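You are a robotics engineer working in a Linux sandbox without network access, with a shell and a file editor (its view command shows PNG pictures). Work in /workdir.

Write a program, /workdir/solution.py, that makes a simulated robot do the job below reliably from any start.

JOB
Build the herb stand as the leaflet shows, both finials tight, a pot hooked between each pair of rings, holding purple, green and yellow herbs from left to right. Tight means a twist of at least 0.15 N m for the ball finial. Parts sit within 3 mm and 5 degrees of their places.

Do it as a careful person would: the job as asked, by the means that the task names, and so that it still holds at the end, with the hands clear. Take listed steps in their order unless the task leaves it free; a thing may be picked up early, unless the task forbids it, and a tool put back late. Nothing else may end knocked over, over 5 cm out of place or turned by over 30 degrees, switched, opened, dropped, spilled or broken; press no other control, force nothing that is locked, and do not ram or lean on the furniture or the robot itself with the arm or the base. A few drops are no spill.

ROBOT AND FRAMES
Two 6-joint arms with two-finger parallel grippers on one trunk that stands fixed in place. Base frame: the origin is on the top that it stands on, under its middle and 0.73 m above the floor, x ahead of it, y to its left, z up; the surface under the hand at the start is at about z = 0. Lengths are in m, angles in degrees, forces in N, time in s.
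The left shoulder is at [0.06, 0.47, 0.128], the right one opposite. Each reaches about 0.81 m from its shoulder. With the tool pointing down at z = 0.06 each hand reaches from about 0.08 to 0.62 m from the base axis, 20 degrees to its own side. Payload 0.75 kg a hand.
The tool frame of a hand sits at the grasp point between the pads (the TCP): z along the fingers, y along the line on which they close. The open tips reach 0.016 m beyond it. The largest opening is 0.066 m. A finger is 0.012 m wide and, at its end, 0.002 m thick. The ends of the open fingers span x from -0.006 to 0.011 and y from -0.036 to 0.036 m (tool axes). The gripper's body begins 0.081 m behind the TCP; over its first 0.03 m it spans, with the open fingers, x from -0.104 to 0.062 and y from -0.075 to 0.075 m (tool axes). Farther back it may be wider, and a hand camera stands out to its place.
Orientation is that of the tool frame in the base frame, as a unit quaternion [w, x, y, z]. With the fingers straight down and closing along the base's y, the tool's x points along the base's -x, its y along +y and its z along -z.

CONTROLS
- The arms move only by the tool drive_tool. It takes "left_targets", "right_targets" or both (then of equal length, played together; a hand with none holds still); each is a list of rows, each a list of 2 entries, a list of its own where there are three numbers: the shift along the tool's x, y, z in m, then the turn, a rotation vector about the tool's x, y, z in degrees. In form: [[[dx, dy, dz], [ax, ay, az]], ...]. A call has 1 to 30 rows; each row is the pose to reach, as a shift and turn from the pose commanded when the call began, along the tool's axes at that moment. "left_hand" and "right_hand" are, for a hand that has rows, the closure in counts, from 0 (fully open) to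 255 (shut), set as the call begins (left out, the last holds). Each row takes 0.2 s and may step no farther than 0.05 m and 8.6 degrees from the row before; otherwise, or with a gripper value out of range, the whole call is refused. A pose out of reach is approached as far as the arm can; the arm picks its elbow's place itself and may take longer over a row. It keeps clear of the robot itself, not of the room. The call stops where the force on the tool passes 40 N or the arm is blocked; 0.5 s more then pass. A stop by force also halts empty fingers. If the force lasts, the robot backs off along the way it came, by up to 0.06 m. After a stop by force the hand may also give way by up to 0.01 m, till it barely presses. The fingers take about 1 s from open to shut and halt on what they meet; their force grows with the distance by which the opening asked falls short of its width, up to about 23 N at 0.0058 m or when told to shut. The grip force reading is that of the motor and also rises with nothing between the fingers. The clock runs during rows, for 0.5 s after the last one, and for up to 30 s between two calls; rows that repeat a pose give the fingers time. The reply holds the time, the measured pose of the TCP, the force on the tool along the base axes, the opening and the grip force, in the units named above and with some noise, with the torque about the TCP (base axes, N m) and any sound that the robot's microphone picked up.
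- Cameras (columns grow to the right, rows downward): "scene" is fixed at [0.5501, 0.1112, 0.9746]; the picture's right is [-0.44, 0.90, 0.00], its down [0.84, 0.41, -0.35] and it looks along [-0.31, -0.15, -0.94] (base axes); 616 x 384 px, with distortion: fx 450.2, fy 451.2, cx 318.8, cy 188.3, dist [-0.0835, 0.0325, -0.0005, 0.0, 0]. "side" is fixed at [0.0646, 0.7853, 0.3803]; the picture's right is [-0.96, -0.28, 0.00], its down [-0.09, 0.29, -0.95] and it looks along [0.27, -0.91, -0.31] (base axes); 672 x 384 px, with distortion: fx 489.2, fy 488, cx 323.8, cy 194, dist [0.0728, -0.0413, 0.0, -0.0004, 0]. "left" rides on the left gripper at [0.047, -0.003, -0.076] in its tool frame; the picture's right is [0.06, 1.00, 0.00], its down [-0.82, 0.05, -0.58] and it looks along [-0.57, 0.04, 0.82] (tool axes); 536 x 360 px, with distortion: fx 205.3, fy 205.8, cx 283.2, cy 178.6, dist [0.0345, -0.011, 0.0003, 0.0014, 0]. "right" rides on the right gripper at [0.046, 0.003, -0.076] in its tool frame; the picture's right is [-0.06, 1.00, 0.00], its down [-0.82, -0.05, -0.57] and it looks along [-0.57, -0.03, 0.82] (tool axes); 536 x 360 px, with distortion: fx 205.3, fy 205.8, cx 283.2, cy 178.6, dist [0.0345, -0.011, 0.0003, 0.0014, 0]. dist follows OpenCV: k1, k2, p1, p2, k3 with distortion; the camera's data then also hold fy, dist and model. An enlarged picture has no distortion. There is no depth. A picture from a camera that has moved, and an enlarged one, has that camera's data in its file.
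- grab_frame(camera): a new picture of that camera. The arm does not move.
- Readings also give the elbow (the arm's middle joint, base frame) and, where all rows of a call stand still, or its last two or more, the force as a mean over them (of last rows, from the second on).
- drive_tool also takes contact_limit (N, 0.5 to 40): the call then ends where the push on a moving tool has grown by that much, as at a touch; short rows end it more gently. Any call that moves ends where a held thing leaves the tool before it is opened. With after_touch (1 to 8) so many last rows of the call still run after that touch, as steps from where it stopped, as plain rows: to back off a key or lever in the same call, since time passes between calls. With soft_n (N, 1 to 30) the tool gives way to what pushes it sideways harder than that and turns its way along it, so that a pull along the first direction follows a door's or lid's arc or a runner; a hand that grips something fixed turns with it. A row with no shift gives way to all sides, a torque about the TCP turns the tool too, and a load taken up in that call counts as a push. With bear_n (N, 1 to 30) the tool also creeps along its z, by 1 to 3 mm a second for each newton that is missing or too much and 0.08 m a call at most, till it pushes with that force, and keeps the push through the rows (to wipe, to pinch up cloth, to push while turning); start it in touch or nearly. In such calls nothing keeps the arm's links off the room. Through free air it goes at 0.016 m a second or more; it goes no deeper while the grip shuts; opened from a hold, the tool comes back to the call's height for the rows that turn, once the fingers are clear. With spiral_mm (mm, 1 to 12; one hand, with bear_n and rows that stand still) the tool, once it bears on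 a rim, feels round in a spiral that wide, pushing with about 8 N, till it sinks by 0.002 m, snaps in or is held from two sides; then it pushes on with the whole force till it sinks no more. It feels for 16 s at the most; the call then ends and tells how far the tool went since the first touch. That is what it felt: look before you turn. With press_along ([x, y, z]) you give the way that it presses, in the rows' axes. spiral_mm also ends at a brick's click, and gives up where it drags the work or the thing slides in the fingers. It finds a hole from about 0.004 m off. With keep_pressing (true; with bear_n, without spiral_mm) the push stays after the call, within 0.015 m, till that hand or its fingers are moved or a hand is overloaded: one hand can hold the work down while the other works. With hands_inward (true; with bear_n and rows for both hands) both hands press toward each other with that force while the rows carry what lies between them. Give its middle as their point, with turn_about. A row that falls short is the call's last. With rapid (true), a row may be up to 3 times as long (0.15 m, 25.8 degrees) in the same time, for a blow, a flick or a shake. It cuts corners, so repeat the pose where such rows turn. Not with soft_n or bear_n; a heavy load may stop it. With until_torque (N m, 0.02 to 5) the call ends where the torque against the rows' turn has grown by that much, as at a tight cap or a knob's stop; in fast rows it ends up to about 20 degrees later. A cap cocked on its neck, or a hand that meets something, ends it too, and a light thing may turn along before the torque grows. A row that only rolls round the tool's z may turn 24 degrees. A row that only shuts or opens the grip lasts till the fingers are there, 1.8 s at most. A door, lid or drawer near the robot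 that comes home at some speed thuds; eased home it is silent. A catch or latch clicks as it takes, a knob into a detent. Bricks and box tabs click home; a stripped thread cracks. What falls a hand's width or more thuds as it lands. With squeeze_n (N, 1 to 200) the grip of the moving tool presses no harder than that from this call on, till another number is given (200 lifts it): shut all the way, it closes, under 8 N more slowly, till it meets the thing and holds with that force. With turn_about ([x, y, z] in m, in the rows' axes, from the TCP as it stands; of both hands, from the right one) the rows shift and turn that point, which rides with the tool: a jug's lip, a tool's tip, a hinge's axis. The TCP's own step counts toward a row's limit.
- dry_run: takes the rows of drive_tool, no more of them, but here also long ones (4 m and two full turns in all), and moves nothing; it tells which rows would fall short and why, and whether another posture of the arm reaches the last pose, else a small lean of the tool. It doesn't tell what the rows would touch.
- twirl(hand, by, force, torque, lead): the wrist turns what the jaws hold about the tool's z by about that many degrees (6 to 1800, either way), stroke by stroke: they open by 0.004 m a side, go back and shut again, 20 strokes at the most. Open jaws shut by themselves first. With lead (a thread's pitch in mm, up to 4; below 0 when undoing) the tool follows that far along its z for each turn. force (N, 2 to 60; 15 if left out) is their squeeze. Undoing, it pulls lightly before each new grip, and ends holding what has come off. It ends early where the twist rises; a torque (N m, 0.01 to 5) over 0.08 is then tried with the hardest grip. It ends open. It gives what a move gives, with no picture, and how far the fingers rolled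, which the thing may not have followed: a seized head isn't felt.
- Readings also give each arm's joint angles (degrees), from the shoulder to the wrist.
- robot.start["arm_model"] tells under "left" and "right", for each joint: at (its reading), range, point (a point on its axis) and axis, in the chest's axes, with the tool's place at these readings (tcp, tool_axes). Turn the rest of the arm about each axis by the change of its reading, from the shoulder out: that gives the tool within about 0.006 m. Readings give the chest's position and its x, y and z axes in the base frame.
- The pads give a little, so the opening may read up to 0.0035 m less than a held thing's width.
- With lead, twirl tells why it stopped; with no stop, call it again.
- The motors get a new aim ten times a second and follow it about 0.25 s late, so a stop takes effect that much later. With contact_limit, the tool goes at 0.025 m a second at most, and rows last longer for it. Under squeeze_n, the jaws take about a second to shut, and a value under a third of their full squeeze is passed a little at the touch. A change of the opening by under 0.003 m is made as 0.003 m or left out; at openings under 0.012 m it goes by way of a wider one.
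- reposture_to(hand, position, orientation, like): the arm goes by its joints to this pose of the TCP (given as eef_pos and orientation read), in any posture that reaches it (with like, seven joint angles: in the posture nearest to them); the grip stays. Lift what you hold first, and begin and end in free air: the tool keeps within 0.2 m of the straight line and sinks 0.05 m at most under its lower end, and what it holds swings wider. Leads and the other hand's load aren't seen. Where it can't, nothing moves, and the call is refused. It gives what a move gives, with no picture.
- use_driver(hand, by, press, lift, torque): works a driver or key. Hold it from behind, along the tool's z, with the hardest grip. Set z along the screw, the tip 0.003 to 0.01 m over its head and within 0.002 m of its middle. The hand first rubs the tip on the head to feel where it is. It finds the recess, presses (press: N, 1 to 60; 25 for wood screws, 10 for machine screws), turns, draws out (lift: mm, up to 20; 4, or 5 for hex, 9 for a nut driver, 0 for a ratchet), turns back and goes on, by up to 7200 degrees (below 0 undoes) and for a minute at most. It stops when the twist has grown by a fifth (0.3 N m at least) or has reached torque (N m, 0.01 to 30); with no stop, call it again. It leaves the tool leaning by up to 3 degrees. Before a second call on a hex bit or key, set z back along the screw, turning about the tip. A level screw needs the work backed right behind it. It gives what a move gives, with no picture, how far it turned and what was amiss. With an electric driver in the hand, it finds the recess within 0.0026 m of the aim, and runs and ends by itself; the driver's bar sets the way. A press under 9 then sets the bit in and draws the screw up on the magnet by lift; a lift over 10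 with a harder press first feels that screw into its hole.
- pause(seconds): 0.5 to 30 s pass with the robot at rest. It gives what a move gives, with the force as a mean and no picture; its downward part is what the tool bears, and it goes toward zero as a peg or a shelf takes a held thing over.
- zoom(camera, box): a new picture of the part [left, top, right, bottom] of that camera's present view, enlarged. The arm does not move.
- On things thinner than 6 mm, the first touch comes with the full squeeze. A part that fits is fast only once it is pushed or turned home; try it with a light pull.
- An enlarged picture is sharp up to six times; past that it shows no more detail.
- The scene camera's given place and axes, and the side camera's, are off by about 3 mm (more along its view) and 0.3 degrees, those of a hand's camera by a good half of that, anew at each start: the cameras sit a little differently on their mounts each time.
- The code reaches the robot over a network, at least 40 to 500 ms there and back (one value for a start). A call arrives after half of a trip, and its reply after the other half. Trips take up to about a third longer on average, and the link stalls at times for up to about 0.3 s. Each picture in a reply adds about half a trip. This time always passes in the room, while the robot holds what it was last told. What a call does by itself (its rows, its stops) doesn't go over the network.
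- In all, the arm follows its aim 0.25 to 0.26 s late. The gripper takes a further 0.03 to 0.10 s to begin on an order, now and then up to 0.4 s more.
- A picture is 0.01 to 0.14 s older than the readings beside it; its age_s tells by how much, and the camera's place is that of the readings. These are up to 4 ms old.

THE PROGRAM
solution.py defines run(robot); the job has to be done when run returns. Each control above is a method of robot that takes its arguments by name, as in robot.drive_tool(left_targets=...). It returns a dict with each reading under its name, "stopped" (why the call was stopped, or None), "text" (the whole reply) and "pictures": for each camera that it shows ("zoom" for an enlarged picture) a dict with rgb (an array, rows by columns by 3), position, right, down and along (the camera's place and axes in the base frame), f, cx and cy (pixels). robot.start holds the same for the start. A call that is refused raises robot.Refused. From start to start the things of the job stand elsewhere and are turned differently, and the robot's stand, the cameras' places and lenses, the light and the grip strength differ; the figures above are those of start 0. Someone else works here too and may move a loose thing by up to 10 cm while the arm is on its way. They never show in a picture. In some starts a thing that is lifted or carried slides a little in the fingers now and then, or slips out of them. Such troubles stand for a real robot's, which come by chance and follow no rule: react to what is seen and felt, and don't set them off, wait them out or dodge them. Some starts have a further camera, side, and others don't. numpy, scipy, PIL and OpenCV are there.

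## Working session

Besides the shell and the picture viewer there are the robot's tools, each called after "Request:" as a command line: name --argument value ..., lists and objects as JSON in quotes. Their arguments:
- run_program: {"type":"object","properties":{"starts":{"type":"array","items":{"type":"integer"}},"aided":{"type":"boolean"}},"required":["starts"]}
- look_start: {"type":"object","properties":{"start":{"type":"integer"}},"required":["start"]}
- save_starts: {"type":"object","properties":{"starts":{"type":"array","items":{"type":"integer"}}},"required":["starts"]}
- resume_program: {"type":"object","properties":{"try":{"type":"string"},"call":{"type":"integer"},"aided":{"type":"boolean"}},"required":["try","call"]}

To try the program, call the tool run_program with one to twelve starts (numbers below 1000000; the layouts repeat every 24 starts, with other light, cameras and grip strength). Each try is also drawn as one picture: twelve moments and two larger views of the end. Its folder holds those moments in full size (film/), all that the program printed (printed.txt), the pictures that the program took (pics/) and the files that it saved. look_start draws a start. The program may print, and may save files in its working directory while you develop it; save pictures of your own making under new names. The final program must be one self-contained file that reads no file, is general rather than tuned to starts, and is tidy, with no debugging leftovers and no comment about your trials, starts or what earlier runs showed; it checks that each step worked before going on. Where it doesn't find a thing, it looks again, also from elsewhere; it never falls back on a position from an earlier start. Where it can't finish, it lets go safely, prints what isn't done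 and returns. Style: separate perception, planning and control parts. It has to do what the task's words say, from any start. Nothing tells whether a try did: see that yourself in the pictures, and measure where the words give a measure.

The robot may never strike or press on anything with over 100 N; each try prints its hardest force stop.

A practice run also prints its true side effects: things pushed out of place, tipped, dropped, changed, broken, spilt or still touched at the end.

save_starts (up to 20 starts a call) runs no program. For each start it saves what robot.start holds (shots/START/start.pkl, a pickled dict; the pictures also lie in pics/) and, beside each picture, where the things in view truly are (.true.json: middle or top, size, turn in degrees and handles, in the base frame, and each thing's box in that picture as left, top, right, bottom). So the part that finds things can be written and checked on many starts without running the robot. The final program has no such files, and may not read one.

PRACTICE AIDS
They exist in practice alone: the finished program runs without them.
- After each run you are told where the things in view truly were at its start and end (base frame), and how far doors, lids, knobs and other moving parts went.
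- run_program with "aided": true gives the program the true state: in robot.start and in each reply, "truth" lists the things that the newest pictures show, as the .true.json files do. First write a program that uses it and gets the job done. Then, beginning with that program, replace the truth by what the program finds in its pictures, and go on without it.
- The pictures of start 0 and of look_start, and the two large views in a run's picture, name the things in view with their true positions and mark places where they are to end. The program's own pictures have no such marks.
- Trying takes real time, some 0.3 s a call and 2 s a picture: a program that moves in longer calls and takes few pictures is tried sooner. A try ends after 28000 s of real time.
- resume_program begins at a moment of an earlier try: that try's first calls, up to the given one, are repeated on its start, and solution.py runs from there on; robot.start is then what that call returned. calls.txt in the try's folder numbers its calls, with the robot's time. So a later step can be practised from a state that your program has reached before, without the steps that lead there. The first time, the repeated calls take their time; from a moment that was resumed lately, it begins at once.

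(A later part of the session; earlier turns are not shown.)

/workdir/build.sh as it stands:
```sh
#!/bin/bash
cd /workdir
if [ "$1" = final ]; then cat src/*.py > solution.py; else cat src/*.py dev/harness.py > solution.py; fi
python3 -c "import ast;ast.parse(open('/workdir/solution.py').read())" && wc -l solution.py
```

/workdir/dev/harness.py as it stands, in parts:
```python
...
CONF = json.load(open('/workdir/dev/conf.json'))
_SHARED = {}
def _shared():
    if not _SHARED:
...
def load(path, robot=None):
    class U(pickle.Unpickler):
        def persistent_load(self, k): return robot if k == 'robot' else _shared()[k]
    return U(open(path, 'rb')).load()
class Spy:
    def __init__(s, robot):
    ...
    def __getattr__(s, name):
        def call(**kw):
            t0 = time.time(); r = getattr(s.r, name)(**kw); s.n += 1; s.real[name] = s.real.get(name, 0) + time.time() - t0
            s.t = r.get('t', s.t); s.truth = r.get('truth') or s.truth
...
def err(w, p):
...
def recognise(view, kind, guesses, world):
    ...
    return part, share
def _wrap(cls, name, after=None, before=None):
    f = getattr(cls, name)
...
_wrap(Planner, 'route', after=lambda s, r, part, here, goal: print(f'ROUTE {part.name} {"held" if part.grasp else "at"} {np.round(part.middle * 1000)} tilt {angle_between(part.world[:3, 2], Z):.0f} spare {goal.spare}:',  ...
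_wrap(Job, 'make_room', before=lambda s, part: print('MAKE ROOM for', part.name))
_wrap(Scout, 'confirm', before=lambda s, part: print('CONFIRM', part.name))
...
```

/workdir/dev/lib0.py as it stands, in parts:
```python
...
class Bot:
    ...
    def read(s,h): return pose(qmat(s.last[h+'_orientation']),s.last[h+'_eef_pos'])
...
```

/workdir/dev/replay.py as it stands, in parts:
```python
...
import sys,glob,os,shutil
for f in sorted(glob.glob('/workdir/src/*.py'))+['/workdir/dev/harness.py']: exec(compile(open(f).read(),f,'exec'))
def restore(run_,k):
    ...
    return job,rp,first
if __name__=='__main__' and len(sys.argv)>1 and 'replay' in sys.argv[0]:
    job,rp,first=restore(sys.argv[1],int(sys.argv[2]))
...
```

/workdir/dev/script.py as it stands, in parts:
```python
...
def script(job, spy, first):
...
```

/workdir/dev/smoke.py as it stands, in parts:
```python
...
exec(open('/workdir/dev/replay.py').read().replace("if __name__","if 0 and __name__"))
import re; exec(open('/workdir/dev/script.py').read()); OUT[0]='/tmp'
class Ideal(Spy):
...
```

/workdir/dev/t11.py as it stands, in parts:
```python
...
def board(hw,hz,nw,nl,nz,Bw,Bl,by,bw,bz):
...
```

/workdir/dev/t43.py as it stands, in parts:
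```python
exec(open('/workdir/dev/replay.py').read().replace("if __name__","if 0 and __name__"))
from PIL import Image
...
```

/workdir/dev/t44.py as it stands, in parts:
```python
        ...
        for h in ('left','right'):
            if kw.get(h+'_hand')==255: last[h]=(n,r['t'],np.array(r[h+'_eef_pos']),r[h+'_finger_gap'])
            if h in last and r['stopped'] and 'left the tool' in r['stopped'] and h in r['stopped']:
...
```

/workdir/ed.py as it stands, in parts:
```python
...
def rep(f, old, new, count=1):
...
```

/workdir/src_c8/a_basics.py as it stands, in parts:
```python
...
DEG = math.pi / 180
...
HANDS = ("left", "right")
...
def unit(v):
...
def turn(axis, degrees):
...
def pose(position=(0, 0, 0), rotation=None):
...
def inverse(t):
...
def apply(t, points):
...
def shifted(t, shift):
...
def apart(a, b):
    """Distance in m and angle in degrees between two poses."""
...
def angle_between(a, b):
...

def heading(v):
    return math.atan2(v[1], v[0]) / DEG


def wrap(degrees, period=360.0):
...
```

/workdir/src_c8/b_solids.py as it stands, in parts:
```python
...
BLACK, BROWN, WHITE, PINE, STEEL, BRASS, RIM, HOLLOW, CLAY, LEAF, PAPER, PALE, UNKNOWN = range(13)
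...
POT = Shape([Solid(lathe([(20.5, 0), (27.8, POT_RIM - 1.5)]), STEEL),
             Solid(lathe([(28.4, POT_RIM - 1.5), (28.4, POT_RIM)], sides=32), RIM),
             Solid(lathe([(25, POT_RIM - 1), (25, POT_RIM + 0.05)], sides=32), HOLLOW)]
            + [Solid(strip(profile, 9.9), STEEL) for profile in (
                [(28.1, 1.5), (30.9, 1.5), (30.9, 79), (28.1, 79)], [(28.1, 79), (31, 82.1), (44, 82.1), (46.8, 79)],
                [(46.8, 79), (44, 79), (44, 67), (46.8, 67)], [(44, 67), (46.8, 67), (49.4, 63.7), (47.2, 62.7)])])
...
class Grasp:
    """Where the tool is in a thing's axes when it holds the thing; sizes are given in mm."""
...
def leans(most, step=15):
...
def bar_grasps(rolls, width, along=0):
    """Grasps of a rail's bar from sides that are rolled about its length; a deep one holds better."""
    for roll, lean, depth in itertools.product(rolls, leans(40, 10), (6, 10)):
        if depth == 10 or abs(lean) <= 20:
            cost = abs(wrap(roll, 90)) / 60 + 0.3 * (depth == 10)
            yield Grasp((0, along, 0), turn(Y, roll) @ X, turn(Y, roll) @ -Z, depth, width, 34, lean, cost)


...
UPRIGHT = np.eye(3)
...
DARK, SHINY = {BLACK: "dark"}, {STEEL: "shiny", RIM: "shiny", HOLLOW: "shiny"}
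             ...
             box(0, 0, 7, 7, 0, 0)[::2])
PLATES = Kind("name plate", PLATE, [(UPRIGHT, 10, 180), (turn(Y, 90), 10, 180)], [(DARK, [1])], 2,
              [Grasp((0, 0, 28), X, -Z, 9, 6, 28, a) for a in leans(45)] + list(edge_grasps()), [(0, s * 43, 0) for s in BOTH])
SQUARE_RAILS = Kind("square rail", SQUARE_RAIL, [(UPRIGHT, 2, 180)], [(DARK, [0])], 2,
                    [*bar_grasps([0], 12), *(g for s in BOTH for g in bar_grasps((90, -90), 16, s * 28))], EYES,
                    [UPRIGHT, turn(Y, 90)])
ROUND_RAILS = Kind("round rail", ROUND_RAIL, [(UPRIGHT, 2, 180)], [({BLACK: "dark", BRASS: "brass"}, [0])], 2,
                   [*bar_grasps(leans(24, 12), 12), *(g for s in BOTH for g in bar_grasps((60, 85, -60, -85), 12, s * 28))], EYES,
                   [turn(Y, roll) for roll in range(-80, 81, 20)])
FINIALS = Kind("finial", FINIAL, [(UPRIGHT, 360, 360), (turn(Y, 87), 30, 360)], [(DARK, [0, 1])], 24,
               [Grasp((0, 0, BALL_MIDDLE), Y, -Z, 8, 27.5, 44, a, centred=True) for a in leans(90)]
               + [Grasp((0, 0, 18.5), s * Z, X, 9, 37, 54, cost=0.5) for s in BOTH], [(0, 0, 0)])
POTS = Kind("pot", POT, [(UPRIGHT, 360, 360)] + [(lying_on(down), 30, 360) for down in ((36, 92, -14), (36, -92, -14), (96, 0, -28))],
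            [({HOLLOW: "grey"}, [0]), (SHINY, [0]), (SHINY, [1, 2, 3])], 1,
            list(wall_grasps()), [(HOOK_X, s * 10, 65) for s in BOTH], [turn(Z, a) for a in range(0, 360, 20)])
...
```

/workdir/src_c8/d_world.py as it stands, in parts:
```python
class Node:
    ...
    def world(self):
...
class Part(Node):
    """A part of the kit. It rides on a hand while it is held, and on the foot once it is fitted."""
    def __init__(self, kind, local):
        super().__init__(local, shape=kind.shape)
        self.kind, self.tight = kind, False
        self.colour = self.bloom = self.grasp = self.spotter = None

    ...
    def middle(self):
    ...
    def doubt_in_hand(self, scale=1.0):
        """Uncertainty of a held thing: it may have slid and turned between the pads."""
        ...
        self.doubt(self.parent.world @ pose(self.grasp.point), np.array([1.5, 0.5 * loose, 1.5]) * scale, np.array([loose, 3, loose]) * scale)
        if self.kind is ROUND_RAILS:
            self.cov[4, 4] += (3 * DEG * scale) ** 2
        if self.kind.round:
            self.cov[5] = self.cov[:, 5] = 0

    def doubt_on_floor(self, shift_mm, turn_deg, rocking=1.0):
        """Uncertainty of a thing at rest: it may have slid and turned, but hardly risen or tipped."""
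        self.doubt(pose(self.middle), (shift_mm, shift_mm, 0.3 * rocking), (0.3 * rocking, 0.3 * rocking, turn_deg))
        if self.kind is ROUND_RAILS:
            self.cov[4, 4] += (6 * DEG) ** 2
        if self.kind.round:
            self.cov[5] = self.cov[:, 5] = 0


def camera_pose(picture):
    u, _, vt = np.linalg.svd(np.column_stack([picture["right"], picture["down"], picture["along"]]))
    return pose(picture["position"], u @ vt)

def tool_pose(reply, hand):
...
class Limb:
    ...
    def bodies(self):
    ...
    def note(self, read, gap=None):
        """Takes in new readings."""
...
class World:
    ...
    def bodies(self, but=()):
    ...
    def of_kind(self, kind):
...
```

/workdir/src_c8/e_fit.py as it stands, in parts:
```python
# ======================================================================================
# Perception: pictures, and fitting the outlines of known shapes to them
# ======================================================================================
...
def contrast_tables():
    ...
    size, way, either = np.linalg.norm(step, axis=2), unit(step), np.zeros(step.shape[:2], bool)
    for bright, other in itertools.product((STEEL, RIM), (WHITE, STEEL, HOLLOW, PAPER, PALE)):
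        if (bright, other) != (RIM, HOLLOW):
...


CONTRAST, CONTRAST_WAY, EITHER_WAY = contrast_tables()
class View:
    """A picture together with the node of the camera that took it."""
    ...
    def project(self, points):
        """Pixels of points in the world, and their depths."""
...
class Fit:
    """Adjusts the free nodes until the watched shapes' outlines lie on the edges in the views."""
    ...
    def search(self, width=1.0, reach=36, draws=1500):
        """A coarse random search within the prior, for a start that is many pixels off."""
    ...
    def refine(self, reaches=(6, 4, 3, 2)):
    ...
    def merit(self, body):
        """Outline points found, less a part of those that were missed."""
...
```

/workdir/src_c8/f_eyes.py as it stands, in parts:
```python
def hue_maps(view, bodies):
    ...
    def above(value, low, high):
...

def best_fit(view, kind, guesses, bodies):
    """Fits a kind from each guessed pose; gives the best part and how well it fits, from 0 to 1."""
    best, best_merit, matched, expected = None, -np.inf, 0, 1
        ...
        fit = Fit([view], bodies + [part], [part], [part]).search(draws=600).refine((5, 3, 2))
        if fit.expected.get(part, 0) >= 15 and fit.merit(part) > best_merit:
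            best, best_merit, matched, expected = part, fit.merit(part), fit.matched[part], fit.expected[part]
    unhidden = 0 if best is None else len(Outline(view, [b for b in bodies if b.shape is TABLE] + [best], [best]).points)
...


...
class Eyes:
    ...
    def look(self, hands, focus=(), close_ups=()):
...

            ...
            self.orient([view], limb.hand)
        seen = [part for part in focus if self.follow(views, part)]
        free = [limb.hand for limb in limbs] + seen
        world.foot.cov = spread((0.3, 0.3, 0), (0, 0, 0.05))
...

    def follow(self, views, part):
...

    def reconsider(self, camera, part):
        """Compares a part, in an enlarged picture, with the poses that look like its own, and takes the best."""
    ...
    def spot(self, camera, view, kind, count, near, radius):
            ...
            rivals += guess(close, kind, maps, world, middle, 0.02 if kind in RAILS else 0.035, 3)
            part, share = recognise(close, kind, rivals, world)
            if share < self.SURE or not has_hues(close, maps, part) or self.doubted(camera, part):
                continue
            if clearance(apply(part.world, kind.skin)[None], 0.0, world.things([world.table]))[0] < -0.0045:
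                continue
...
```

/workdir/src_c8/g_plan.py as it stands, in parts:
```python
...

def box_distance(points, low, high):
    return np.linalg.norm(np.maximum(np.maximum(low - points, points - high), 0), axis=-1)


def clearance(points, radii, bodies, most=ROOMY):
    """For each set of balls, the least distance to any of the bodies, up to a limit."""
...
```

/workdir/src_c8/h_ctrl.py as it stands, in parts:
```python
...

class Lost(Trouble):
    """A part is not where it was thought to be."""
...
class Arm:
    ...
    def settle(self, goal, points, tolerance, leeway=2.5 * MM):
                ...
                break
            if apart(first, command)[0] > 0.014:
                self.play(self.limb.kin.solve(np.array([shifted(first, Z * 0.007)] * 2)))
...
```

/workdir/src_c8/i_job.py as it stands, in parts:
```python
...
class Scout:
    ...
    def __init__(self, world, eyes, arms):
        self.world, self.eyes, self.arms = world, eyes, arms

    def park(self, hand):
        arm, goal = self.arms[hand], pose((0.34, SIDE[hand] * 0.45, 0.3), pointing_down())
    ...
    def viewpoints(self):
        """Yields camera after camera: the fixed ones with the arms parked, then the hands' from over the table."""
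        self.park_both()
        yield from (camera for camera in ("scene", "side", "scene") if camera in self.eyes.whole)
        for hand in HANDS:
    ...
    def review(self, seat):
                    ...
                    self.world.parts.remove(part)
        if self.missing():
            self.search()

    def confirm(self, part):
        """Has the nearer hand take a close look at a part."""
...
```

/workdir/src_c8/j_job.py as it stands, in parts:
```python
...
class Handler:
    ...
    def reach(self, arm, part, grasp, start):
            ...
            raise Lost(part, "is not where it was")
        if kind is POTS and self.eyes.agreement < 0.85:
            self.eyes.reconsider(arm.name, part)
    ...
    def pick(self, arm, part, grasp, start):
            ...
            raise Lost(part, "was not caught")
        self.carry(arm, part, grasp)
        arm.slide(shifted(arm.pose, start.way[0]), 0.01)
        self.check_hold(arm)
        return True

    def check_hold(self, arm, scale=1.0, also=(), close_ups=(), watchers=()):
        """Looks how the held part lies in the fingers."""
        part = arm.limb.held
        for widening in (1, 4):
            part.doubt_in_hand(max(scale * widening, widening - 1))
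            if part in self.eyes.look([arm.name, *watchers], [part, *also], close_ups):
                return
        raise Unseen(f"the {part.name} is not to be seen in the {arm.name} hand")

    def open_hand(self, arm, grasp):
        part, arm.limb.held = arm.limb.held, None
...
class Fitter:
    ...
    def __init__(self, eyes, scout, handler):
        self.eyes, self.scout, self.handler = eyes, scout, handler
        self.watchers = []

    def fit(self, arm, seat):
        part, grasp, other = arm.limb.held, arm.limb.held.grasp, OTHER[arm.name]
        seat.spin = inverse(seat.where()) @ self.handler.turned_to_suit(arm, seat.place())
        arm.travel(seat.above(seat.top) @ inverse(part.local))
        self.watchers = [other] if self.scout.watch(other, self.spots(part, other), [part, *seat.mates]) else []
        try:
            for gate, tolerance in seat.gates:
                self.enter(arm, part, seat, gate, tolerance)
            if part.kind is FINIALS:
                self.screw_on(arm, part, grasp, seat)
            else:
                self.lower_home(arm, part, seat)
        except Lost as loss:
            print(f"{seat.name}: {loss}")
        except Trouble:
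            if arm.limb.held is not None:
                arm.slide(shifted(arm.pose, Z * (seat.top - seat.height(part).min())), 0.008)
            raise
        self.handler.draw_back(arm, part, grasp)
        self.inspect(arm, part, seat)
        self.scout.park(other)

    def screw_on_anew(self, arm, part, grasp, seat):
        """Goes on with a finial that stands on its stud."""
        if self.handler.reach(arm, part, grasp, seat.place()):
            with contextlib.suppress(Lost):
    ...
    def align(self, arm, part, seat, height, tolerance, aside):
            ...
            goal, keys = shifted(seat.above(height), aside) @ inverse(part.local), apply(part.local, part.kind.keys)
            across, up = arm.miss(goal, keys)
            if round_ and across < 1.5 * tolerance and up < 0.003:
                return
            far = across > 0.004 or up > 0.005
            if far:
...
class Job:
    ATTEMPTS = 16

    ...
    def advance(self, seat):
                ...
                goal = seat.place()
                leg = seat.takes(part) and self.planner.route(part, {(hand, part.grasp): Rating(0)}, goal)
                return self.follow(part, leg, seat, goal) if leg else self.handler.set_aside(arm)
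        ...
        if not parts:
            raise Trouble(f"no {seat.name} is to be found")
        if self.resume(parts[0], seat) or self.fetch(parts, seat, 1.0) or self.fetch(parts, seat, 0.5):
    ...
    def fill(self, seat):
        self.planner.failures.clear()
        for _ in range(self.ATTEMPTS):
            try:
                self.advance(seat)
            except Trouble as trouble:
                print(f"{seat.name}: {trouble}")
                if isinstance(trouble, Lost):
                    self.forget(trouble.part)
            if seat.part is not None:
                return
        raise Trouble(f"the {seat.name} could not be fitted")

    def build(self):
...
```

```bash
cd /workdir; python3 - <<'EOF'
exec(open('ed.py').read())
# shapes
rep('b', "[(UPRIGHT, 10, 180), (turn(Y, 90), 10, 180)], [(DARK, [1])], 2,", "[(UPRIGHT, 6, 180), (turn(Y, 90), 10, 180)], [(DARK, [0, 1])], 2,")
rep('b', "[UPRIGHT, turn(Y, 90)])", "[UPRIGHT, turn(Y, 90), turn(Y, -90)])")
rep('b', '''    """Grasps of a rail's bar from sides that are rolled about its length; a deep one holds better."""
    for roll, lean, depth in itertools.product(rolls, leans(40, 10), (6, 10)):
        if depth == 10 or abs(lean) <= 20:
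            cost = abs(wrap(roll, 90)) / 60 + 0.3 * (depth == 10)
            yield Grasp((0, along, 0), turn(Y, roll) @ X, turn(Y, roll) @ -Z, depth, width, 34, lean, cost)
''', '''    """Grasps of a rail's bar from sides that are rolled about its length; a deep one holds better, a narrow one needs less room."""
    for depth, opening, tilts, cost in ((6, 34, leans(20, 10), 0), (10, 34, leans(40, 10), 0.3), (12, width + 7, leans(30), 1.5)):
        for roll, lean in itertools.product(rolls, tilts):
            yield Grasp((0, along, 0), turn(Y, roll) @ X, turn(Y, roll) @ -Z, depth, width, opening, lean, cost + abs(wrap(roll, 90)) / 60)
''')
rep('b', "[*bar_grasps([0], 12), *(g", "[*bar_grasps([0], 12), *bar_grasps((15, -15), 12, cost=2), *(g") if 0 else None
# world
rep('d', "self.kind, self.tight = kind, False", "self.kind, self.tight, self.unseen = kind, False, False")
rep('d', '''        if self.kind is ROUND_RAILS:
            self.cov[4, 4] += (3 * DEG * scale) ** 2
        if self.kind.round:
            self.cov[5] = self.cov[:, 5] = 0

    def doubt_on_floor''', '''        if self.kind is ROUND_RAILS:
            self.cov[4, 4] += (3 * DEG * scale) ** 2
        if self.kind is POTS:
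            self.cov[5, 5] += (2 * DEG * scale) ** 2
        if self.kind.round:
            self.cov[5] = self.cov[:, 5] = 0

    def slips(self):
        """Poses in the hand to which a held thing may have slid and swung, or for which it may have been mistaken."""
        pads, down = pose(self.grasp.point), -self.parent.world[2, :3] * [1, 0, 1]
        for slide, swing in itertools.product(np.arange(0, 0.06, 0.01), leans(60, 20)):
            local = pads @ pose(rotation=turn(Y, swing)) @ shifted(inverse(self.grasp.tool @ pads), down * slide)
            if box_distance(apply(inverse(local), self.grasp.point), self.shape.low, self.shape.high) < 0.006:
                yield local
        yield from (self.local @ likeness for likeness in self.kind.likenesses)

    def doubt_on_floor''')
rep('g', '''def box_distance(points, low, high):
    return np.linalg.norm(np.maximum(np.maximum(low - points, points - high), 0), axis=-1)


''', '')
rep('a', '''def heading(v):''', '''def box_distance(points, low, high):
    return np.linalg.norm(np.maximum(np.maximum(low - points, points - high), 0), axis=-1)


def heading(v):''')
# eyes
rep('f', '''    """Fits a kind from each guessed pose; gives the best part and how well it fits, from 0 to 1."""''',
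 '''    """Fits a kind from each guessed pose; gives the best part and how well it fits, from 0 to 1. In doubt, a rail lies flat."""''')
rep('f', '''        if fit.expected.get(part, 0) >= 15 and fit.merit(part) > best_merit:
            best, best_merit, matched, expected = part, fit.merit(part), fit.matched[part], fit.expected[part]''',
'''        merit = fit.merit(part) * (1.12 if kind is SQUARE_RAILS and part.upright else 1)
        if fit.expected.get(part, 0) >= 15 and merit > best_merit:
            best, best_merit, matched, expected = part, merit, fit.matched[part], fit.expected[part]''')
rep('f', '''        seen = [part for part in focus if self.follow(views, part)]
''', '''        seen = []
        for part in focus:
            if self.follow(views, part):
                seen.append(part)
            elif part.grasp is not None and self.find_in_hand(views, part):
                seen.append(part)
                before[part] = part.local
''')
rep('f', '''    def reconsider(self, camera, part):''', '''    def find_in_hand(self, views, part):
        """Fits a held part that may have slipped; leaves it as it was if no pose fits."""
        start, fitted = part.local, []
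        for local in [start, *part.slips()]:
            part.local = local
            part.doubt_in_hand(3)
            fit = Fit(views, self.world.bodies(), [part], [part]).search(draws=500).refine((6, 4, 3))
            if fit.matched.get(part, 0) >= 12:
                fitted.append((fit.merit(part) - 2 * apart(start, part.local)[1] / 20, fit.share(), part.local))
        _, share, local = max(fitted, key=lambda entry: entry[0], default=(0, 0, start))
        part.local = local if share > 0.5 else start
        part.doubt_in_hand(2)
        return share > 0.5

    def reconsider(self, camera, part):''')
# control
rep('h', "if apart(first, command)[0] > 0.014:", "if apart(first, command)[0] > 0.022:")
# job
rep('j', '''        part = arm.limb.held
        for widening in (1, 4):
            part.doubt_in_hand(max(scale * widening, widening - 1))
            if part in self.eyes.look([arm.name, *watchers], [part, *also], close_ups):
                return
        raise Unseen(f"the {part.name} is not to be seen in the {arm.name} hand")
''', '''        part = arm.limb.held
        for _ in range(2):
            part.doubt_in_hand(scale)
            part.unseen = part not in self.eyes.look([arm.name, *watchers], [part, *also], close_ups)
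            if not part.unseen:
                return
        raise Unseen(f"the {part.name} is not to be seen in the {arm.name} hand")
''')
rep('j', '''        self.carry(arm, part, grasp)
        arm.slide(shifted(arm.pose, start.way[0]), 0.01)
        self.check_hold(arm)
        return True
''', '''        self.carry(arm, part, grasp)
        level = part.middle[2]
        arm.slide(shifted(arm.pose, start.way[0]), 0.01)
        self.check_hold(arm)
        if part.middle[2] - level < start.way[0][2] - 0.022:
            arm.sink(max(part.middle[2] - level, 0.001))
            self.draw_back(arm, part, grasp)
            raise Trouble(f"the {part.name} slid in the {arm.name} hand and was put back")
        return True
''')
rep('j', "if kind is POTS and self.eyes.agreement < 0.85:", "if kind.likenesses and self.eyes.agreement < 0.85:")
rep('j', '''        arm.travel(seat.above(seat.top) @ inverse(part.local))
        self.watchers = [other] if self.scout.watch(other, self.spots(part, other), [part, *seat.mates]) else []
        try:
            for gate, tolerance in seat.gates:
                self.enter(arm, part, seat, gate, tolerance)
            if part.kind is FINIALS:
                self.screw_on(arm, part, grasp, seat)
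            else:
                self.lower_home(arm, part, seat)
        except Lost as loss:
            print(f"{seat.name}: {loss}")
        except Trouble:
            if arm.limb.held is not None:
                arm.slide(shifted(arm.pose, Z * (seat.top - seat.height(part).min())), 0.008)
            raise
        self.handler.draw_back(arm, part, grasp)
        self.inspect(arm, part, seat)
        self.scout.park(other)
''', '''        self.watchers = []
        try:
            arm.travel(seat.above(seat.top) @ inverse(part.local))
            self.watchers = [other] if self.scout.watch(other, self.spots(part, other), [part, *seat.mates]) else []
            self.insert(arm, part, grasp, seat)
        except Lost as loss:
            if not seat.near(part):
                raise
            print(f"{seat.name}: {loss}")
        self.handler.draw_back(arm, part, grasp)
        self.inspect(arm, part, seat)
        self.scout.park(other)

    def insert(self, arm, part, grasp, seat):
        """Brings a part from over its seat all the way home; if it won't go, lifts it out again."""
        try:
            for gate, tolerance in seat.gates:
                self.enter(arm, part, seat, gate, tolerance)
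            if part.kind is FINIALS:
                self.screw_on(arm, part, grasp, seat)
            else:
                self.lower_home(arm, part, seat)
        except Trouble as trouble:
            if arm.limb.held is not None and not isinstance(trouble, Lost):
                arm.slide(shifted(arm.pose, Z * (seat.top - seat.height(part).min() + 0.03 * part.unseen)), 0.008)
            raise
''')
rep('j', "leg = seat.takes(part) and self.planner.route(", "leg = seat.takes(part) and not part.unseen and self.planner.route(")
rep('j', '''            raise Trouble(f"no {seat.name} is to be found")''', '''            raise Missing(f"no {seat.name} is to be found")''')
rep('j', '''        for _ in range(self.ATTEMPTS):
            try:
                self.advance(seat)
            except Trouble as trouble:
                print(f"{seat.name}: {trouble}")
                if isinstance(trouble, Lost):
                    self.forget(trouble.part)
            if seat.part is not None:
                return
        raise Trouble(f"the {seat.name} could not be fitted")
''', '''        patience = self.ATTEMPTS
        while seat.part is None:
            if patience <= 0:
                raise Trouble(f"the {seat.name} could not be fitted")
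            patience -= 1
            try:
                self.advance(seat)
            except Trouble as trouble:
                print(f"{seat.name}: {trouble}")
                if isinstance(trouble, Lost):
                    self.forget(trouble.part)
                patience -= 3 * isinstance(trouble, Missing)
''')
rep('j', "ATTEMPTS = 16", "ATTEMPTS = 18")
rep('h', '''class Lost(Trouble):''', '''class Missing(Trouble):
    """A part was searched for from everywhere, in vain."""


class Lost(Trouble):''')
rep('i', '''        self.world, self.eyes, self.arms = world, eyes, arms
''', '''        self.world, self.eyes, self.arms = world, eyes, arms
        self.not_found = {}
''')
rep('i', '''        self.park_both()
        herbs = [herb''', '''        self.not_found = self.missing()
        self.park_both()
        herbs = [herb''')
rep('i', '''        if self.missing():
            self.search()

    def confirm''', '''        needed = not any(map(seat.takes, self.world.parts[::-1]))
        if self.missing() and (seat.kind in self.missing() or self.missing() != self.not_found):
            self.search()

    def confirm''')
rep('i', "        needed = not any(map(seat.takes, self.world.parts[::-1]))\n", "")
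rep('/workdir/dev/harness.py', "t0 = time.time(); r = getattr", "assert time.time() - T0 < CONF.get('cap', 1e9), 'time cap'\n            t0 = time.time(); r = getattr")
rep('/workdir/dev/harness.py', "_SHARED = {}\n", "_SHARED = {}; T0 = time.time()\n")
rep('/workdir/dev/harness.py', "_wrap(Job, 'make_room'", "_wrap(Eyes, 'find_in_hand', before=lambda s, v, p: setattr(s, '_l', p.local), after=lambda s, r, v, p: print(f'IN HAND {p.name} {r} d%.1f/%.1f' % (np.linalg.norm(apply(s._l, p.shape.middle) - apply(p.local, p.shape.middle)) * 1000, apart(s._l, p.local)[1]) + err(s.world, p)))\n_wrap(Job, 'make_room'")
rep('/workdir/dev/harness.py', "    return U(open(path, 'rb')).load()", "    return U(open(path, 'rb')).load()\nPart.unseen = False; Scout.not_found = {}")
EOF
cat > dev/t45.py <<'EOF'
"""t45.py RUN ck stopcall : replay up to a call, showing the last lines"""
exec(open('/workdir/dev/replay.py').read().replace("if __name__","if 0 and __name__"))
exec(open('/workdir/dev/script.py').read()); DROPS.clear()
class Stop(BaseException): pass
for a in sys.argv[1:]:
    run,ck,stop=a.split(':'); job,rp,first=restore('runs/'+run,int(ck)); rp.all={k:v for k,v in rp.all.items() if k<=int(stop)}
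    so=sys.stdout; sys.stdout=io.StringIO(); t=time.time()
    try: script(job,rp,first)
    except (KeyError,AssertionError,Exception) as e: print('end',repr(e)[:80])
    txt=sys.stdout.getvalue(); sys.stdout=so
    print('##',a,'%.0f s'%(time.time()-t),*[l[:170] for l in txt.split('\n')[-int(os.environ.get('L',5)):] if l],sep='\n')
EOF
./build.sh; (python3 dev/t45.py 029_start59:1:55 029_start59:2:364 029_start58:1:63 > /tmp/a.txt 2>&1 & python3 dev/t45.py 029_start32:8:767 029_start52:13:1026 > /tmp/b.txt 2>&1; wait); cat /tmp/a.txt /tmp/b.txt
```

```text
2691 solution.py
##
029_start59:1:55
26 s
there is no place to set the post down
there is no place to set the post down
there is no place to set the post down
UNDONE ('left post', 'right post', 'name plate', 'square rail', 'round rail', 'left finial', 'right finial', 'left pot', 'middle pot', 'right pot', 'purple herb', 'green 
##
029_start59:2:364
10 s
there is no place to set the post down
there is no place to set the post down
there is no place to set the post down
UNDONE ('right post', 'name plate', 'square rail', 'round rail', 'left finial', 'right finial', 'left pot', 'middle pot', 'right pot', 'purple herb', 'green herb', 'yello
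##
029_start58:1:63
1 s
   gripped 13.5 23.6
   [59] look l d0.7/0.09 marks 0.87 | post 0.99/90 d1.1/0.7 E(-1.1 0.3 1.8 t0/1)
   watcher True [ -86. -681.  293.]
end AssertionError('replay diverged at 62: drive_tool vs grab_frame')
##
029_start32:8:767
33 s
a move of the right arm was refused: 802
a move of the right arm was refused: 803
a move of the right arm was refused: 804
UNDONE ('left pot', 'middle pot', 'right pot', 'purple herb', 'green herb', 'yellow herb')
Traceback (most recent call last):
  File "/workdir/dev/t45.py", line 6, in <module>
    run,ck,stop=a.split(':'); job,rp,first=restore('runs/'+run,int(ck)); rp.all={k:v for k,v in rp.all.items() if k<=int(stop)}
                                           ~~~~~~~^^^^^^^^^^^^^^^^^^^^^
  File "<string>", line 5, in restore
EOFError: Ran out of input
```

```bash
cd /workdir; python3 - <<'EOF'
exec(open('ed.py').read())
rep('/workdir/dev/t45.py', "rp.all={k:v for k,v in rp.all.items() if k<=int(stop)}", "rp.all=Upto({k:v for k,v in rp.all.items() if k<=int(stop)})")
rep('/workdir/dev/t45.py', "class Stop(BaseException): pass", "class Stop(BaseException): pass\nclass Upto(dict):\n    def __missing__(s,k): raise Stop")
rep('/workdir/dev/t45.py', "except (KeyError,AssertionError,Exception) as e: print('end',repr(e)[:80])", "except Stop: pass\n    except Exception as e: print('end',repr(e)[:80])")
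rep('/workdir/dev/t45.py', "print('##',a,'%.0f s'%(time.time()-t),*", "print('## '+a+' %.0f s'%(time.time()-t),*")
EOF
(python3 dev/t45.py 029_start59:1:55 029_start59:2:364 027_start34:8:787 027_start24:8:802 > /tmp/a.txt 2>&1 & python3 dev/t45.py 029_start32:8:767 027_start25:5:413 027_start35:4:353 > /tmp/b.txt 2>&1; wait); cat /tmp/a.txt /tmp/b.txt
```

```text
## 029_start59:1:55 2 s
   gripped 13.3 19.8
   [55] missed post: 0.39/98
IN HAND post True d44.5/0.8 E(-0.8 -0.1 0.8 t1/0)
   [55] look l d0.4/0.08 marks 0.86 | post 0.85/53 d44.8/0.8 E(-0.8 -0.1 0.8 t1/0)
## 029_start59:2:364 3 s
   gripped 13.3 20.5
   [364] missed post: 0.15/82
IN HAND post True d34.4/0.7 E(0.4 -0.9 -0.2 t0/0)
   [364] look r d0.8/0.14 marks 0.78 | post 0.83/52 d34.6/0.8 E(0.4 -0.9 -0.3 t0/0)
## 027_start34:8:787 0 s
pot: the right arm has no clear way
pot: the right arm has no clear way
STOPPED the pot could not be fitted
UNDONE ('left pot', 'middle pot', 'right pot', 'purple herb', 'green herb', 'yellow herb')
## 027_start24:8:802 0 s
pot: the right arm has no clear way
pot: the right arm has no clear way
STOPPED the pot could not be fitted
UNDONE ('left pot', 'middle pot', 'right pot', 'purple herb', 'green herb', 'yellow herb')
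## 029_start32:8:767 11 s
   watcher True [  -6. -245.  129.]
   [767] missed pot: 0.49/269
IN HAND pot True d7.2/41.0 E(-1.9 1.3 0.9 t2/1)
   [767] look l d0.8/0.18 r d2.6/0.30 marks 0.88 | pot 0.77/216 d6.6/39.0 E(-1.0 0.9 1.1 t1/1) | round rail 0.92/318 d0.8/0.3
## 027_start25:5:413 0 s
round rail: the right arm has no clear way
round rail: the right arm has no clear way
STOPPED the round rail could not be fitted
UNDONE ('round rail', 'left finial', 'right finial', 'left pot', 'middle pot', 'right pot', 'purple herb', 'green herb', 'yellow herb')
## 027_start35:4:353 0 s
square rail: the left arm has no clear way
square rail: the left arm has no clear way
STOPPED the square rail could not be fitted
UNDONE ('square rail', 'round rail', 'left finial', 'right finial', 'left pot', 'middle pot', 'right pot', 'purple herb', 'green herb', 'yellow herb')
```

```bash
cd /workdir; cat > dev/t46.py <<'EOF'
exec(open('/workdir/dev/replay.py').read().replace("if __name__","if 0 and __name__"))
job,rp,first=restore('runs/029_start55',9); w=job.world
p=sorted(w.of_kind(POTS),key=lambda p:np.linalg.norm(p.middle-[.26,.337,.05]))[0]
for h in HANDS: w.limbs[h].note(tool_pose(rp.all[748][3],h) if h+'_eef_pos' in rp.all[748][3] else tool_pose(rp.all[747][3],h))
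def view(n,cam):
    d=dict(rp.all[n][3]['pictures']['zoom']); d['rgb']=cv2.imdecode(d['rgb'],1); return View(d,job.eyes.whole[cam].camera)
true=apply(w.board.world,np.array([.0824-.31,-.144-.017,.022]))
mode=sys.argv[1]
if mode!='old':
    for b in (STEEL,RIM):
        CONTRAST_WAY[b,PINE]=unit([1,0,-1]); CONTRAST_WAY[PINE,b]=-unit([1,0,-1]); CONTRAST[b,PINE]=CONTRAST[PINE,b]=float(mode)
for n,cam in ((751,'scene'),(766,'side')):
    v=view(n,cam); res=[]; t=time.time()
    for k in (1,2,3):
        for yaw in POTS.headings[k]:
            g=pose(rotation=turn(Z,yaw))@POTS.rests[k]; g=shifted(g,(true+[.006,-.004,0]-apply(g,POT.middle))*[1,1,0])
            q=Part(POTS,g); q.doubt_on_floor(4,12,rocking=2); f=Fit([v],w.bodies()+[q],[q],[q]).search(draws=600).refine((5,3,2))
            res.append((round(f.merit(q)),round(f.share(),2),k,int(yaw),np.round((q.middle-true)*1000).tolist()))
    print(mode,n,'%.1f s'%(time.time()-t),sorted(res,reverse=True)[:3])
    maps=hue_maps(v,w.bodies()); G=guess(v,POTS,maps,w,true,.035,3); print('  guesses',[(np.round((apply(g,POT.middle)-true)*1000).tolist(),round(heading(g[:3,2])),round(angle_between(g[:3,2],Z))) for g in G])
    cv2.imwrite(f'/tmp/sh{n}.png',np.hstack([v.rgb[...,::-1].astype(np.uint8),np.dstack([maps['shiny']*255]*3).astype(np.uint8)]))
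EOF
for m in old 0.3 0.2; do python3 dev/t46.py $m 2>&1 | cut -c1-260 | if [ $m = old ]; then cat; else grep -v guesses; fi; done; rm -f v/m.png; python3 mont.py v/m.png 1 0.6 /tmp/sh751.png /tmp/sh766.png
```

```text
Traceback (most recent call last):
  File "/workdir/dev/t46.py", line 4, in <module>
    for h in HANDS: w.limbs[h].note(tool_pose(rp.all[748][3],h) if h+'_eef_pos' in rp.all[748][3] else tool_pose(rp.all[747][3],h))
                                                                                                       ~~~~~~~~~^^^^^^^^^^^^^^^^^^
  File "/workdir/src/d_world.py", line 91, in tool_pose
    w, x, y, z = reply[f"{hand}_orientation"]
                 ~~~~~^^^^^^^^^^^^^^^^^^^^^^^
KeyError: 'left_orientation'
Traceback (most recent call last):
  File "/workdir/dev/t46.py", line 4, in <module>
    for h in HANDS: w.limbs[h].note(tool_pose(rp.all[748][3],h) if h+'_eef_pos' in rp.all[748][3] else tool_pose(rp.all[747][3],h))
                                                                                                       ~~~~~~~~~^^^^^^^^^^^^^^^^^^
  File "/workdir/src/d_world.py", line 91, in tool_pose
    w, x, y, z = reply[f"{hand}_orientation"]
                 ~~~~~^^^^^^^^^^^^^^^^^^^^^^^
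KeyError: 'left_orientation'
Traceback (most recent call last):
  File "/workdir/dev/t46.py", line 4, in <module>
    for h in HANDS: w.limbs[h].note(tool_pose(rp.all[748][3],h) if h+'_eef_pos' in rp.all[748][3] else tool_pose(rp.all[747][3],h))
                                                                                                       ~~~~~~~~~^^^^^^^^^^^^^^^^^^
  File "/workdir/src/d_world.py", line 91, in tool_pose
    w, x, y, z = reply[f"{hand}_orientation"]
                 ~~~~~^^^^^^^^^^^^^^^^^^^^^^^
KeyError: 'left_orientation'Traceback (most recent call last):
  File "/workdir/mont.py", line 15, in <module>
    mont(sys.argv[4:],sys.argv[1],int(sys.argv[2]),float(sys.argv[3]))
    ~~~~^^^^^^^^^^^^^^^^^^^^^^^^^^^^^^^^^^^^^^^^^^^^^^^^^^^^^^^^^^^^^^
  File "/workdir/mont.py", line 4, in mont
    ims=[Image.open(f).convert('RGB') for f in files]
         ~~~~~~~~~~^^^
    fp = builtins.open(filename, "rb")
FileNotFoundError: [Errno 2] No such file or directory: '/tmp/sh751.png'
```

View /workdir/v/m.png

```text
The path /workdir/v/m.png does not exist. Please provide a valid path.
```

```bash
cd /workdir; python3 - <<'EOF'
exec(open('ed.py').read())
rep('/workdir/dev/t46.py', "w.limbs[h].note(tool_pose(rp.all[748][3],h) if h+'_eef_pos' in rp.all[748][3] else tool_pose(rp.all[747][3],h))", "w.limbs[h].note(tool_pose([e[3] for n,e in rp.all.items() if n<750 and e[1]=='drive_tool'][-1],h))")
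EOF
for m in old 0.3 0.2; do python3 dev/t46.py $m 2>&1 | tail -4 | cut -c1-260 | if [ $m = old ]; then cat; else grep -v guesses; fi; done; rm -f v/m.png; python3 mont.py v/m.png 1 0.6 /tmp/sh751.png /tmp/sh766.png
```

```text
old 751 0.7 s [(21, 0.49, 2, 330, [-6.0, 0.0, -0.0]), (-7, 0.38, 1, 0, [-6.0, -4.0, 0.0]), (-9, 0.37, 1, 30, [-5.0, -6.0, 0.0])]
  guesses [([-10.0, 16.0, 19.0], 0, 0), ([-19.0, 13.0, 0.0], -159, 82), ([-3.0, 33.0, 0.0], 99, 82), ([-20.0, 24.0, 0.0], -171, 82), ([11.0, -15.0, 19.0], 0, 0)]
old 766 0.7 s [(-25, 0.23, 1, 240, [0.0, -2.0, 0.0]), (-27, 0.24, 1, 210, [3.0, 2.0, 0.0]), (-28, 0.24, 3, 210, [5.0, 7.0, 9.0])]
  guesses [([3.0, 11.0, 19.0], 0, 0), ([-6.0, -16.0, 0.0], 69, 82), ([-14.0, -10.0, 0.0], 171, 82), ([7.0, 33.0, 9.0], 60, 74)]
0.3 751 0.6 s [(45, 0.58, 2, 330, [-3.0, 1.0, -0.0]), (34, 0.54, 2, 0, [-3.0, 0.0, -0.0]), (-14, 0.35, 1, 30, [-3.0, -6.0, 0.0])]
0.3 766 0.7 s [(-18, 0.33, 2, 0, [-2.0, 5.0, -0.0]), (-18, 0.3, 3, 270, [1.0, -3.0, 9.0]), (-19, 0.33, 2, 330, [-1.0, 5.0, 0.0])]
0.2 751 0.8 s [(48, 0.59, 2, 330, [-3.0, 1.0, -0.0]), (38, 0.55, 2, 0, [-3.0, 1.0, -0.0]), (-9, 0.38, 1, 0, [-3.0, -6.0, 0.0])]
0.2 766 0.7 s [(-9, 0.37, 2, 330, [-1.0, 6.0, 0.0]), (-26, 0.26, 3, 270, [-1.0, -5.0, 9.0]), (-26, 0.24, 3, 210, [5.0, -0.0, 9.0])]
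```

View /workdir/v/m.png

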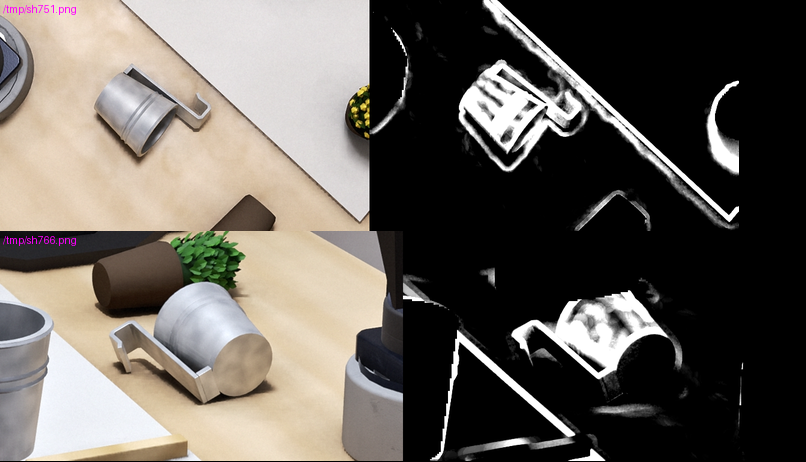

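```bash
cd /workdir; python3 - <<'EOF'
exec(open('ed.py').read())
rep('/workdir/dev/t46.py', "if mode!='old':", "if mode[0]=='e':\n    for b in (STEEL,RIM):\n        for pr in ((b,PINE),(PINE,b)): EITHER_WAY[pr]=True; CONTRAST[pr]=float(mode[2:]); CONTRAST_WAY[pr]=unit({'l':[1,1,1],'r':[1,.5,0],'b':[0,.5,1]}[mode[1]])\nelif mode!='old':")
rep('/workdir/dev/t46.py', "for yaw in POTS.headings[k]:", "for yaw in range(0,360,15):")
rep('/workdir/dev/t46.py', "(766,'side')", "(753,'scene'),(766,'side')")
rep('/workdir/dev/t46.py', "sorted(res,reverse=True)[:3])", "sorted(res,reverse=True)[:1],[r for r in sorted(res,reverse=True) if r[2]!=2 or r[3]<300][:1])")
EOF
for m in old 0.2 el0.6 el0.4 er0.4; do python3 dev/t46.py $m 2>&1 | grep -v guesses | cut -c1-200 ; done
```

```text
old 751 1.4 s [(21, 0.49, 2, 330, [-6.0, 0.0, -0.0])] [(-7, 0.38, 1, 0, [-6.0, -4.0, 0.0])]
old 753 1.4 s [(24, 0.5, 2, 330, [-6.0, 0.0, 0.0])] [(-14, 0.35, 1, 15, [-6.0, -4.0, 0.0])]
old 766 1.4 s [(7, 0.44, 2, 345, [1.0, 8.0, 1.0])] [(-23, 0.26, 2, 285, [3.0, -8.0, 1.0])]
0.2 751 1.6 s [(48, 0.59, 2, 330, [-3.0, 1.0, -0.0])] [(38, 0.55, 2, 0, [-3.0, 1.0, -0.0])]
0.2 753 1.3 s [(32, 0.53, 2, 330, [-3.0, 1.0, -0.0])] [(20, 0.49, 2, 0, [-3.0, 1.0, -0.0])]
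0.2 766 1.5 s [(0, 0.41, 2, 345, [-1.0, 6.0, 0.0])] [(-25, 0.26, 3, 285, [-2.0, -13.0, 9.0])]
el0.6 751 1.3 s [(67, 0.66, 2, 330, [-4.0, 3.0, 0.0])] [(51, 0.6, 2, 0, [-6.0, -1.0, 0.0])]
el0.6 753 1.3 s [(69, 0.67, 2, 330, [-4.0, 3.0, -0.0])] [(54, 0.61, 2, 0, [-6.0, -0.0, 0.0])]
el0.6 766 1.5 s [(80, 0.78, 2, 345, [-2.0, 3.0, -1.0])] [(-3, 0.4, 2, 0, [-4.0, 3.0, 0.0])]
el0.4 751 1.4 s [(63, 0.65, 2, 330, [-6.0, 1.0, 0.0])] [(49, 0.6, 2, 0, [-6.0, -1.0, 0.0])]
el0.4 753 1.4 s [(64, 0.65, 2, 330, [-6.0, 1.0, 0.0])] [(60, 0.64, 2, 0, [-6.0, -1.0, 0.0])]
el0.4 766 1.6 s [(83, 0.79, 2, 345, [-2.0, 3.0, -1.0])] [(15, 0.51, 2, 285, [2.0, -6.0, 0.0])]
er0.4 751 1.4 s [(67, 0.66, 2, 330, [-6.0, 1.0, 0.0])] [(54, 0.61, 2, 0, [-6.0, -1.0, 0.0])]
er0.4 753 1.4 s [(72, 0.69, 2, 330, [-6.0, 1.0, 0.0])] [(64, 0.65, 2, 0, [-6.0, -0.0, 0.0])]
er0.4 766 1.5 s [(79, 0.77, 2, 345, [-2.0, 3.0, -1.0])] [(10, 0.46, 2, 0, [-3.0, 3.0, 0.0])]
```

```bash
cd /workdir; python3 - <<'EOF'
exec(open('ed.py').read())
rep('e', "(WHITE, STEEL, HOLLOW, PAPER, PALE)):", "(WHITE, PINE, STEEL, HOLLOW, PAPER, PALE)):")
rep('f', '''def best_fit(view, kind, guesses, bodies):''', '''def tumbles(view, maps, world, near):
    """Every way in which a fallen pot may lie on the shiny patch near a point."""
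    pixel, depth = view.project(near)
    grid, eye = np.stack(np.meshgrid(*map(np.arange, view.size)), -1), view.camera.world[:3, 3]
    for _ in range(4):
        weight = maps["shiny"] * (np.linalg.norm(grid - pixel, axis=-1) < 0.04 * view.f[0] / depth)
        pixel = (np.sum(grid * weight[..., None], (0, 1)) + pixel) / (weight.sum() + 1)
    floor, ray = world.floor(near, POTS), view.ray(pixel)
    spot = eye + ray * (floor + 0.025 - eye[2]) / min(ray[2], -1e-3)
    turned = [pose(Z * floor, turn(Z, yaw)) @ rest for rest in POTS.rests[1:] for yaw in range(0, 360, 15)]
    return [shifted(t, (spot - apply(t, POT.centres[0])) * [1, 1, 0]) for t in turned]


def best_fit(view, kind, guesses, bodies):''')
rep('f', '''            part, share = recognise(close, kind, rivals, world)
''', '''            part, share = recognise(close, kind, rivals, world)
            if kind is POTS and share < self.SURE:
                part, share = best_fit(close, kind, tumbles(close, maps, world, middle), world.bodies())
''')
rep('j', '''            across, up = arm.miss(goal, keys)
            if round_ and''', '''            across, up = arm.miss(goal, keys)
            if apart(arm.pose, goal)[1] > 20:
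                raise Trouble(f"the {part.name} lies otherwise in the {arm.name} hand than planned")
            if round_ and''')
rep('/workdir/dev/harness.py', "def _wrap(cls", '''_best = best_fit
def best_fit(view, kind, guesses, bodies):
    part, share = _best(view, kind, guesses, bodies)
    if len(guesses) == 72: print(f'   [{SPY[0].n}] tumbles {share:.2f}', part and f'{np.round(part.middle * 1000)} tilt {angle_between(part.world[:3, 2], Z):.0f}')
    return part, share
def _wrap(cls''')
EOF
./build.sh; cat > /tmp/sv.sh <<'EOF'
for r in "$@"; do n=$(ls runs/$r/ck01_* | sed 's/.*_//; s/.pkl//'); L=60 python3 dev/t45.py $r:0:$n | grep "##\|tumbles\|recognise pot\|recognise sq\|end" | sed 's/recognise//; s/ head.*//; s/  */ /g' | tr '\n' '|' | cut -c1-420; echo; done
EOF
(bash /tmp/sv.sh 029_start{25,27,30,32,33} > /tmp/a.txt 2>&1 & bash /tmp/sv.sh 029_start{50,53,55,58,59} > /tmp/b.txt 2>&1; wait); cat /tmp/a.txt /tmp/b.txt; L=6 python3 dev/t45.py 029_start55:9:752
```

```text
2713 solution.py
## 029_start25:0:40 87 s| [21] square rail 0.67 [146. -62. 24.] tilt 93| [22] square rail 0.55 [145. -90. 24.] tilt 86| [23] square rail 0.61 [147. -40. 24.] tilt 86| [24] square rail 0.33 [ 143. -153. 23.] tilt 93| [25] square rail 0.43 [149. 13. 24.] tilt 87| [26] square rail 0.19 [151. 69. 16.] tilt 1| [27] pot 0.88 [205. 285. 47.] tilt 3| [28] pot 0.91 [159. 190. 47.] tilt 2| [29] pot 0.72 [311. 279. 48.] tilt 3|

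## 029_start27:0:33 63 s| [22] square rail 0.79 [214. -26. 24.] tilt 1| [23] pot 0.82 [259. 294. 48.] tilt 2| [24] pot 0.38 [320. 308. 40.] tilt 75| [24] tumbles 0.48 [373. 303. 39.] tilt 72| [25] pot 0.83 [374. 295. 48.] tilt 2| [26] pot 0.83 [214. 199. 48.] tilt 2|

## 029_start30:0:33 25 s| [21] square rail 0.98 [164. -30. 25.] tilt 0| [22] pot 0.48 [ 517. -334. 32.] tilt 74| [22] tumbles 0.42 [ 498. -337. 22.] tilt 81| [23] pot 0.88 [165. 196. 48.] tilt 1| [24] pot 0.88 [325. 291. 48.] tilt 1| [25] pot 0.81 [210. 291. 48.] tilt 1|

## 029_start32:0:32 33 s| [23] square rail 0.99 [267. 15. 25.] tilt 1| [24] pot 0.82 [431. 334. 48.] tilt 2| [25] pot 0.82 [270. 239. 49.] tilt 3| [26] pot 0.89 [304. 324. 48.] tilt 2|

## 029_start33:0:31 43 s| [21] square rail 0.84 [166. 14. 26.] tilt 1| [22] pot 0.78 [308. 334. 49.] tilt 1| [23] pot 0.12 [327. 368. 30.] tilt 82| [23] tumbles 0.27 [369. 346. 39.] tilt 73| [24] pot 0.85 [214. 334. 47.] tilt 2| [25] pot 0.93 [168. 239. 47.] tilt 2|

## 029_start50:0:33 46 s| [23] square rail 0.79 [262. -35. 24.] tilt 87| [24] pot 0.78 [432. 296. 48.] tilt 2| [25] pot 0.83 [265. 190. 49.] tilt 1| [26] pot 0.80 [319. 288. 49.] tilt 1|

## 029_start53:0:34 33 s| [22] square rail 0.99 [225. 21. 25.] tilt 0| [23] pot 0.99 [388. 342. 48.] tilt 1| [24] pot 0.96 [273. 342. 48.] tilt 0| [25] pot 0.14 [299. 351. 39.] tilt 74| [25] tumbles 0.32 [282. 357. 39.] tilt 74| [26] pot 0.16 [ 331. -188. 39.] tilt 74| [26] tumbles 0.27 [ 315. -174. 30.] tilt 82| [27] pot 0.19 [407. 351. 39.] tilt 74| [27] tumbles 0.24 [395. 277. 39.] tilt 74| [28] pot 0.38 [407. 355

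## 029_start55:0:29 27 s| [20] square rail 0.71 [215. 15. 25.] tilt 0| [21] pot 0.82 [261. 336. 48.] tilt 2| [22] pot 0.85 [216. 241. 48.] tilt 1| [23] pot 0.83 [375. 316. 49.] tilt 0|

## 029_start58:0:38 43 s| [22] square rail 0.82 [212. 17. 25.] tilt 0| [23] pot 0.79 [372. 337. 48.] tilt 2| [24] pot 0.91 [212. 242. 48.] tilt 2| [25] pot 0.03 [396. 369. 30.] tilt 82| [25] tumbles 0.23 [393. 325. 39.] tilt 74| [26] pot 0.04 [412. 351. 39.] tilt 74| [26] tumbles 0.21 [393. 324. 39.] tilt 74| [27] pot 0.72 [274. 348. 49.] tilt 1|

## 029_start59:0:34 57 s| [20] square rail 0.73 [161. 19. 26.] tilt 0| [21] pot 0.37 [ 254. -433. 31.] tilt 74| [21] tumbles 0.29 [ 261. -454. 22.] tilt 82| [22] pot 0.89 [163. 244. 47.] tilt 3| [23] pot 0.38 [147. 240. 49.] tilt 2| [23] tumbles 0.28 [124. 254. 39.] tilt 73| [24] pot 0.80 [323. 339. 48.] tilt 3| [25] pot 0.86 [208. 339. 48.] tilt 2|

## 029_start55:9:752 3 s
   settle 2.1/5.5 -> 0.93/0.5 in 3
   gripped 2.9 33.0
   [738] look l d0.3/0.14 marks 0.83 | pot 0.85/72 d0.8/1.9 E(0.4 0.1 -0.3 t2/1)
   watcher True [ -46. -483.   80.]
end AssertionError('replay diverged at 742: drive_tool vs grab_frame')
```

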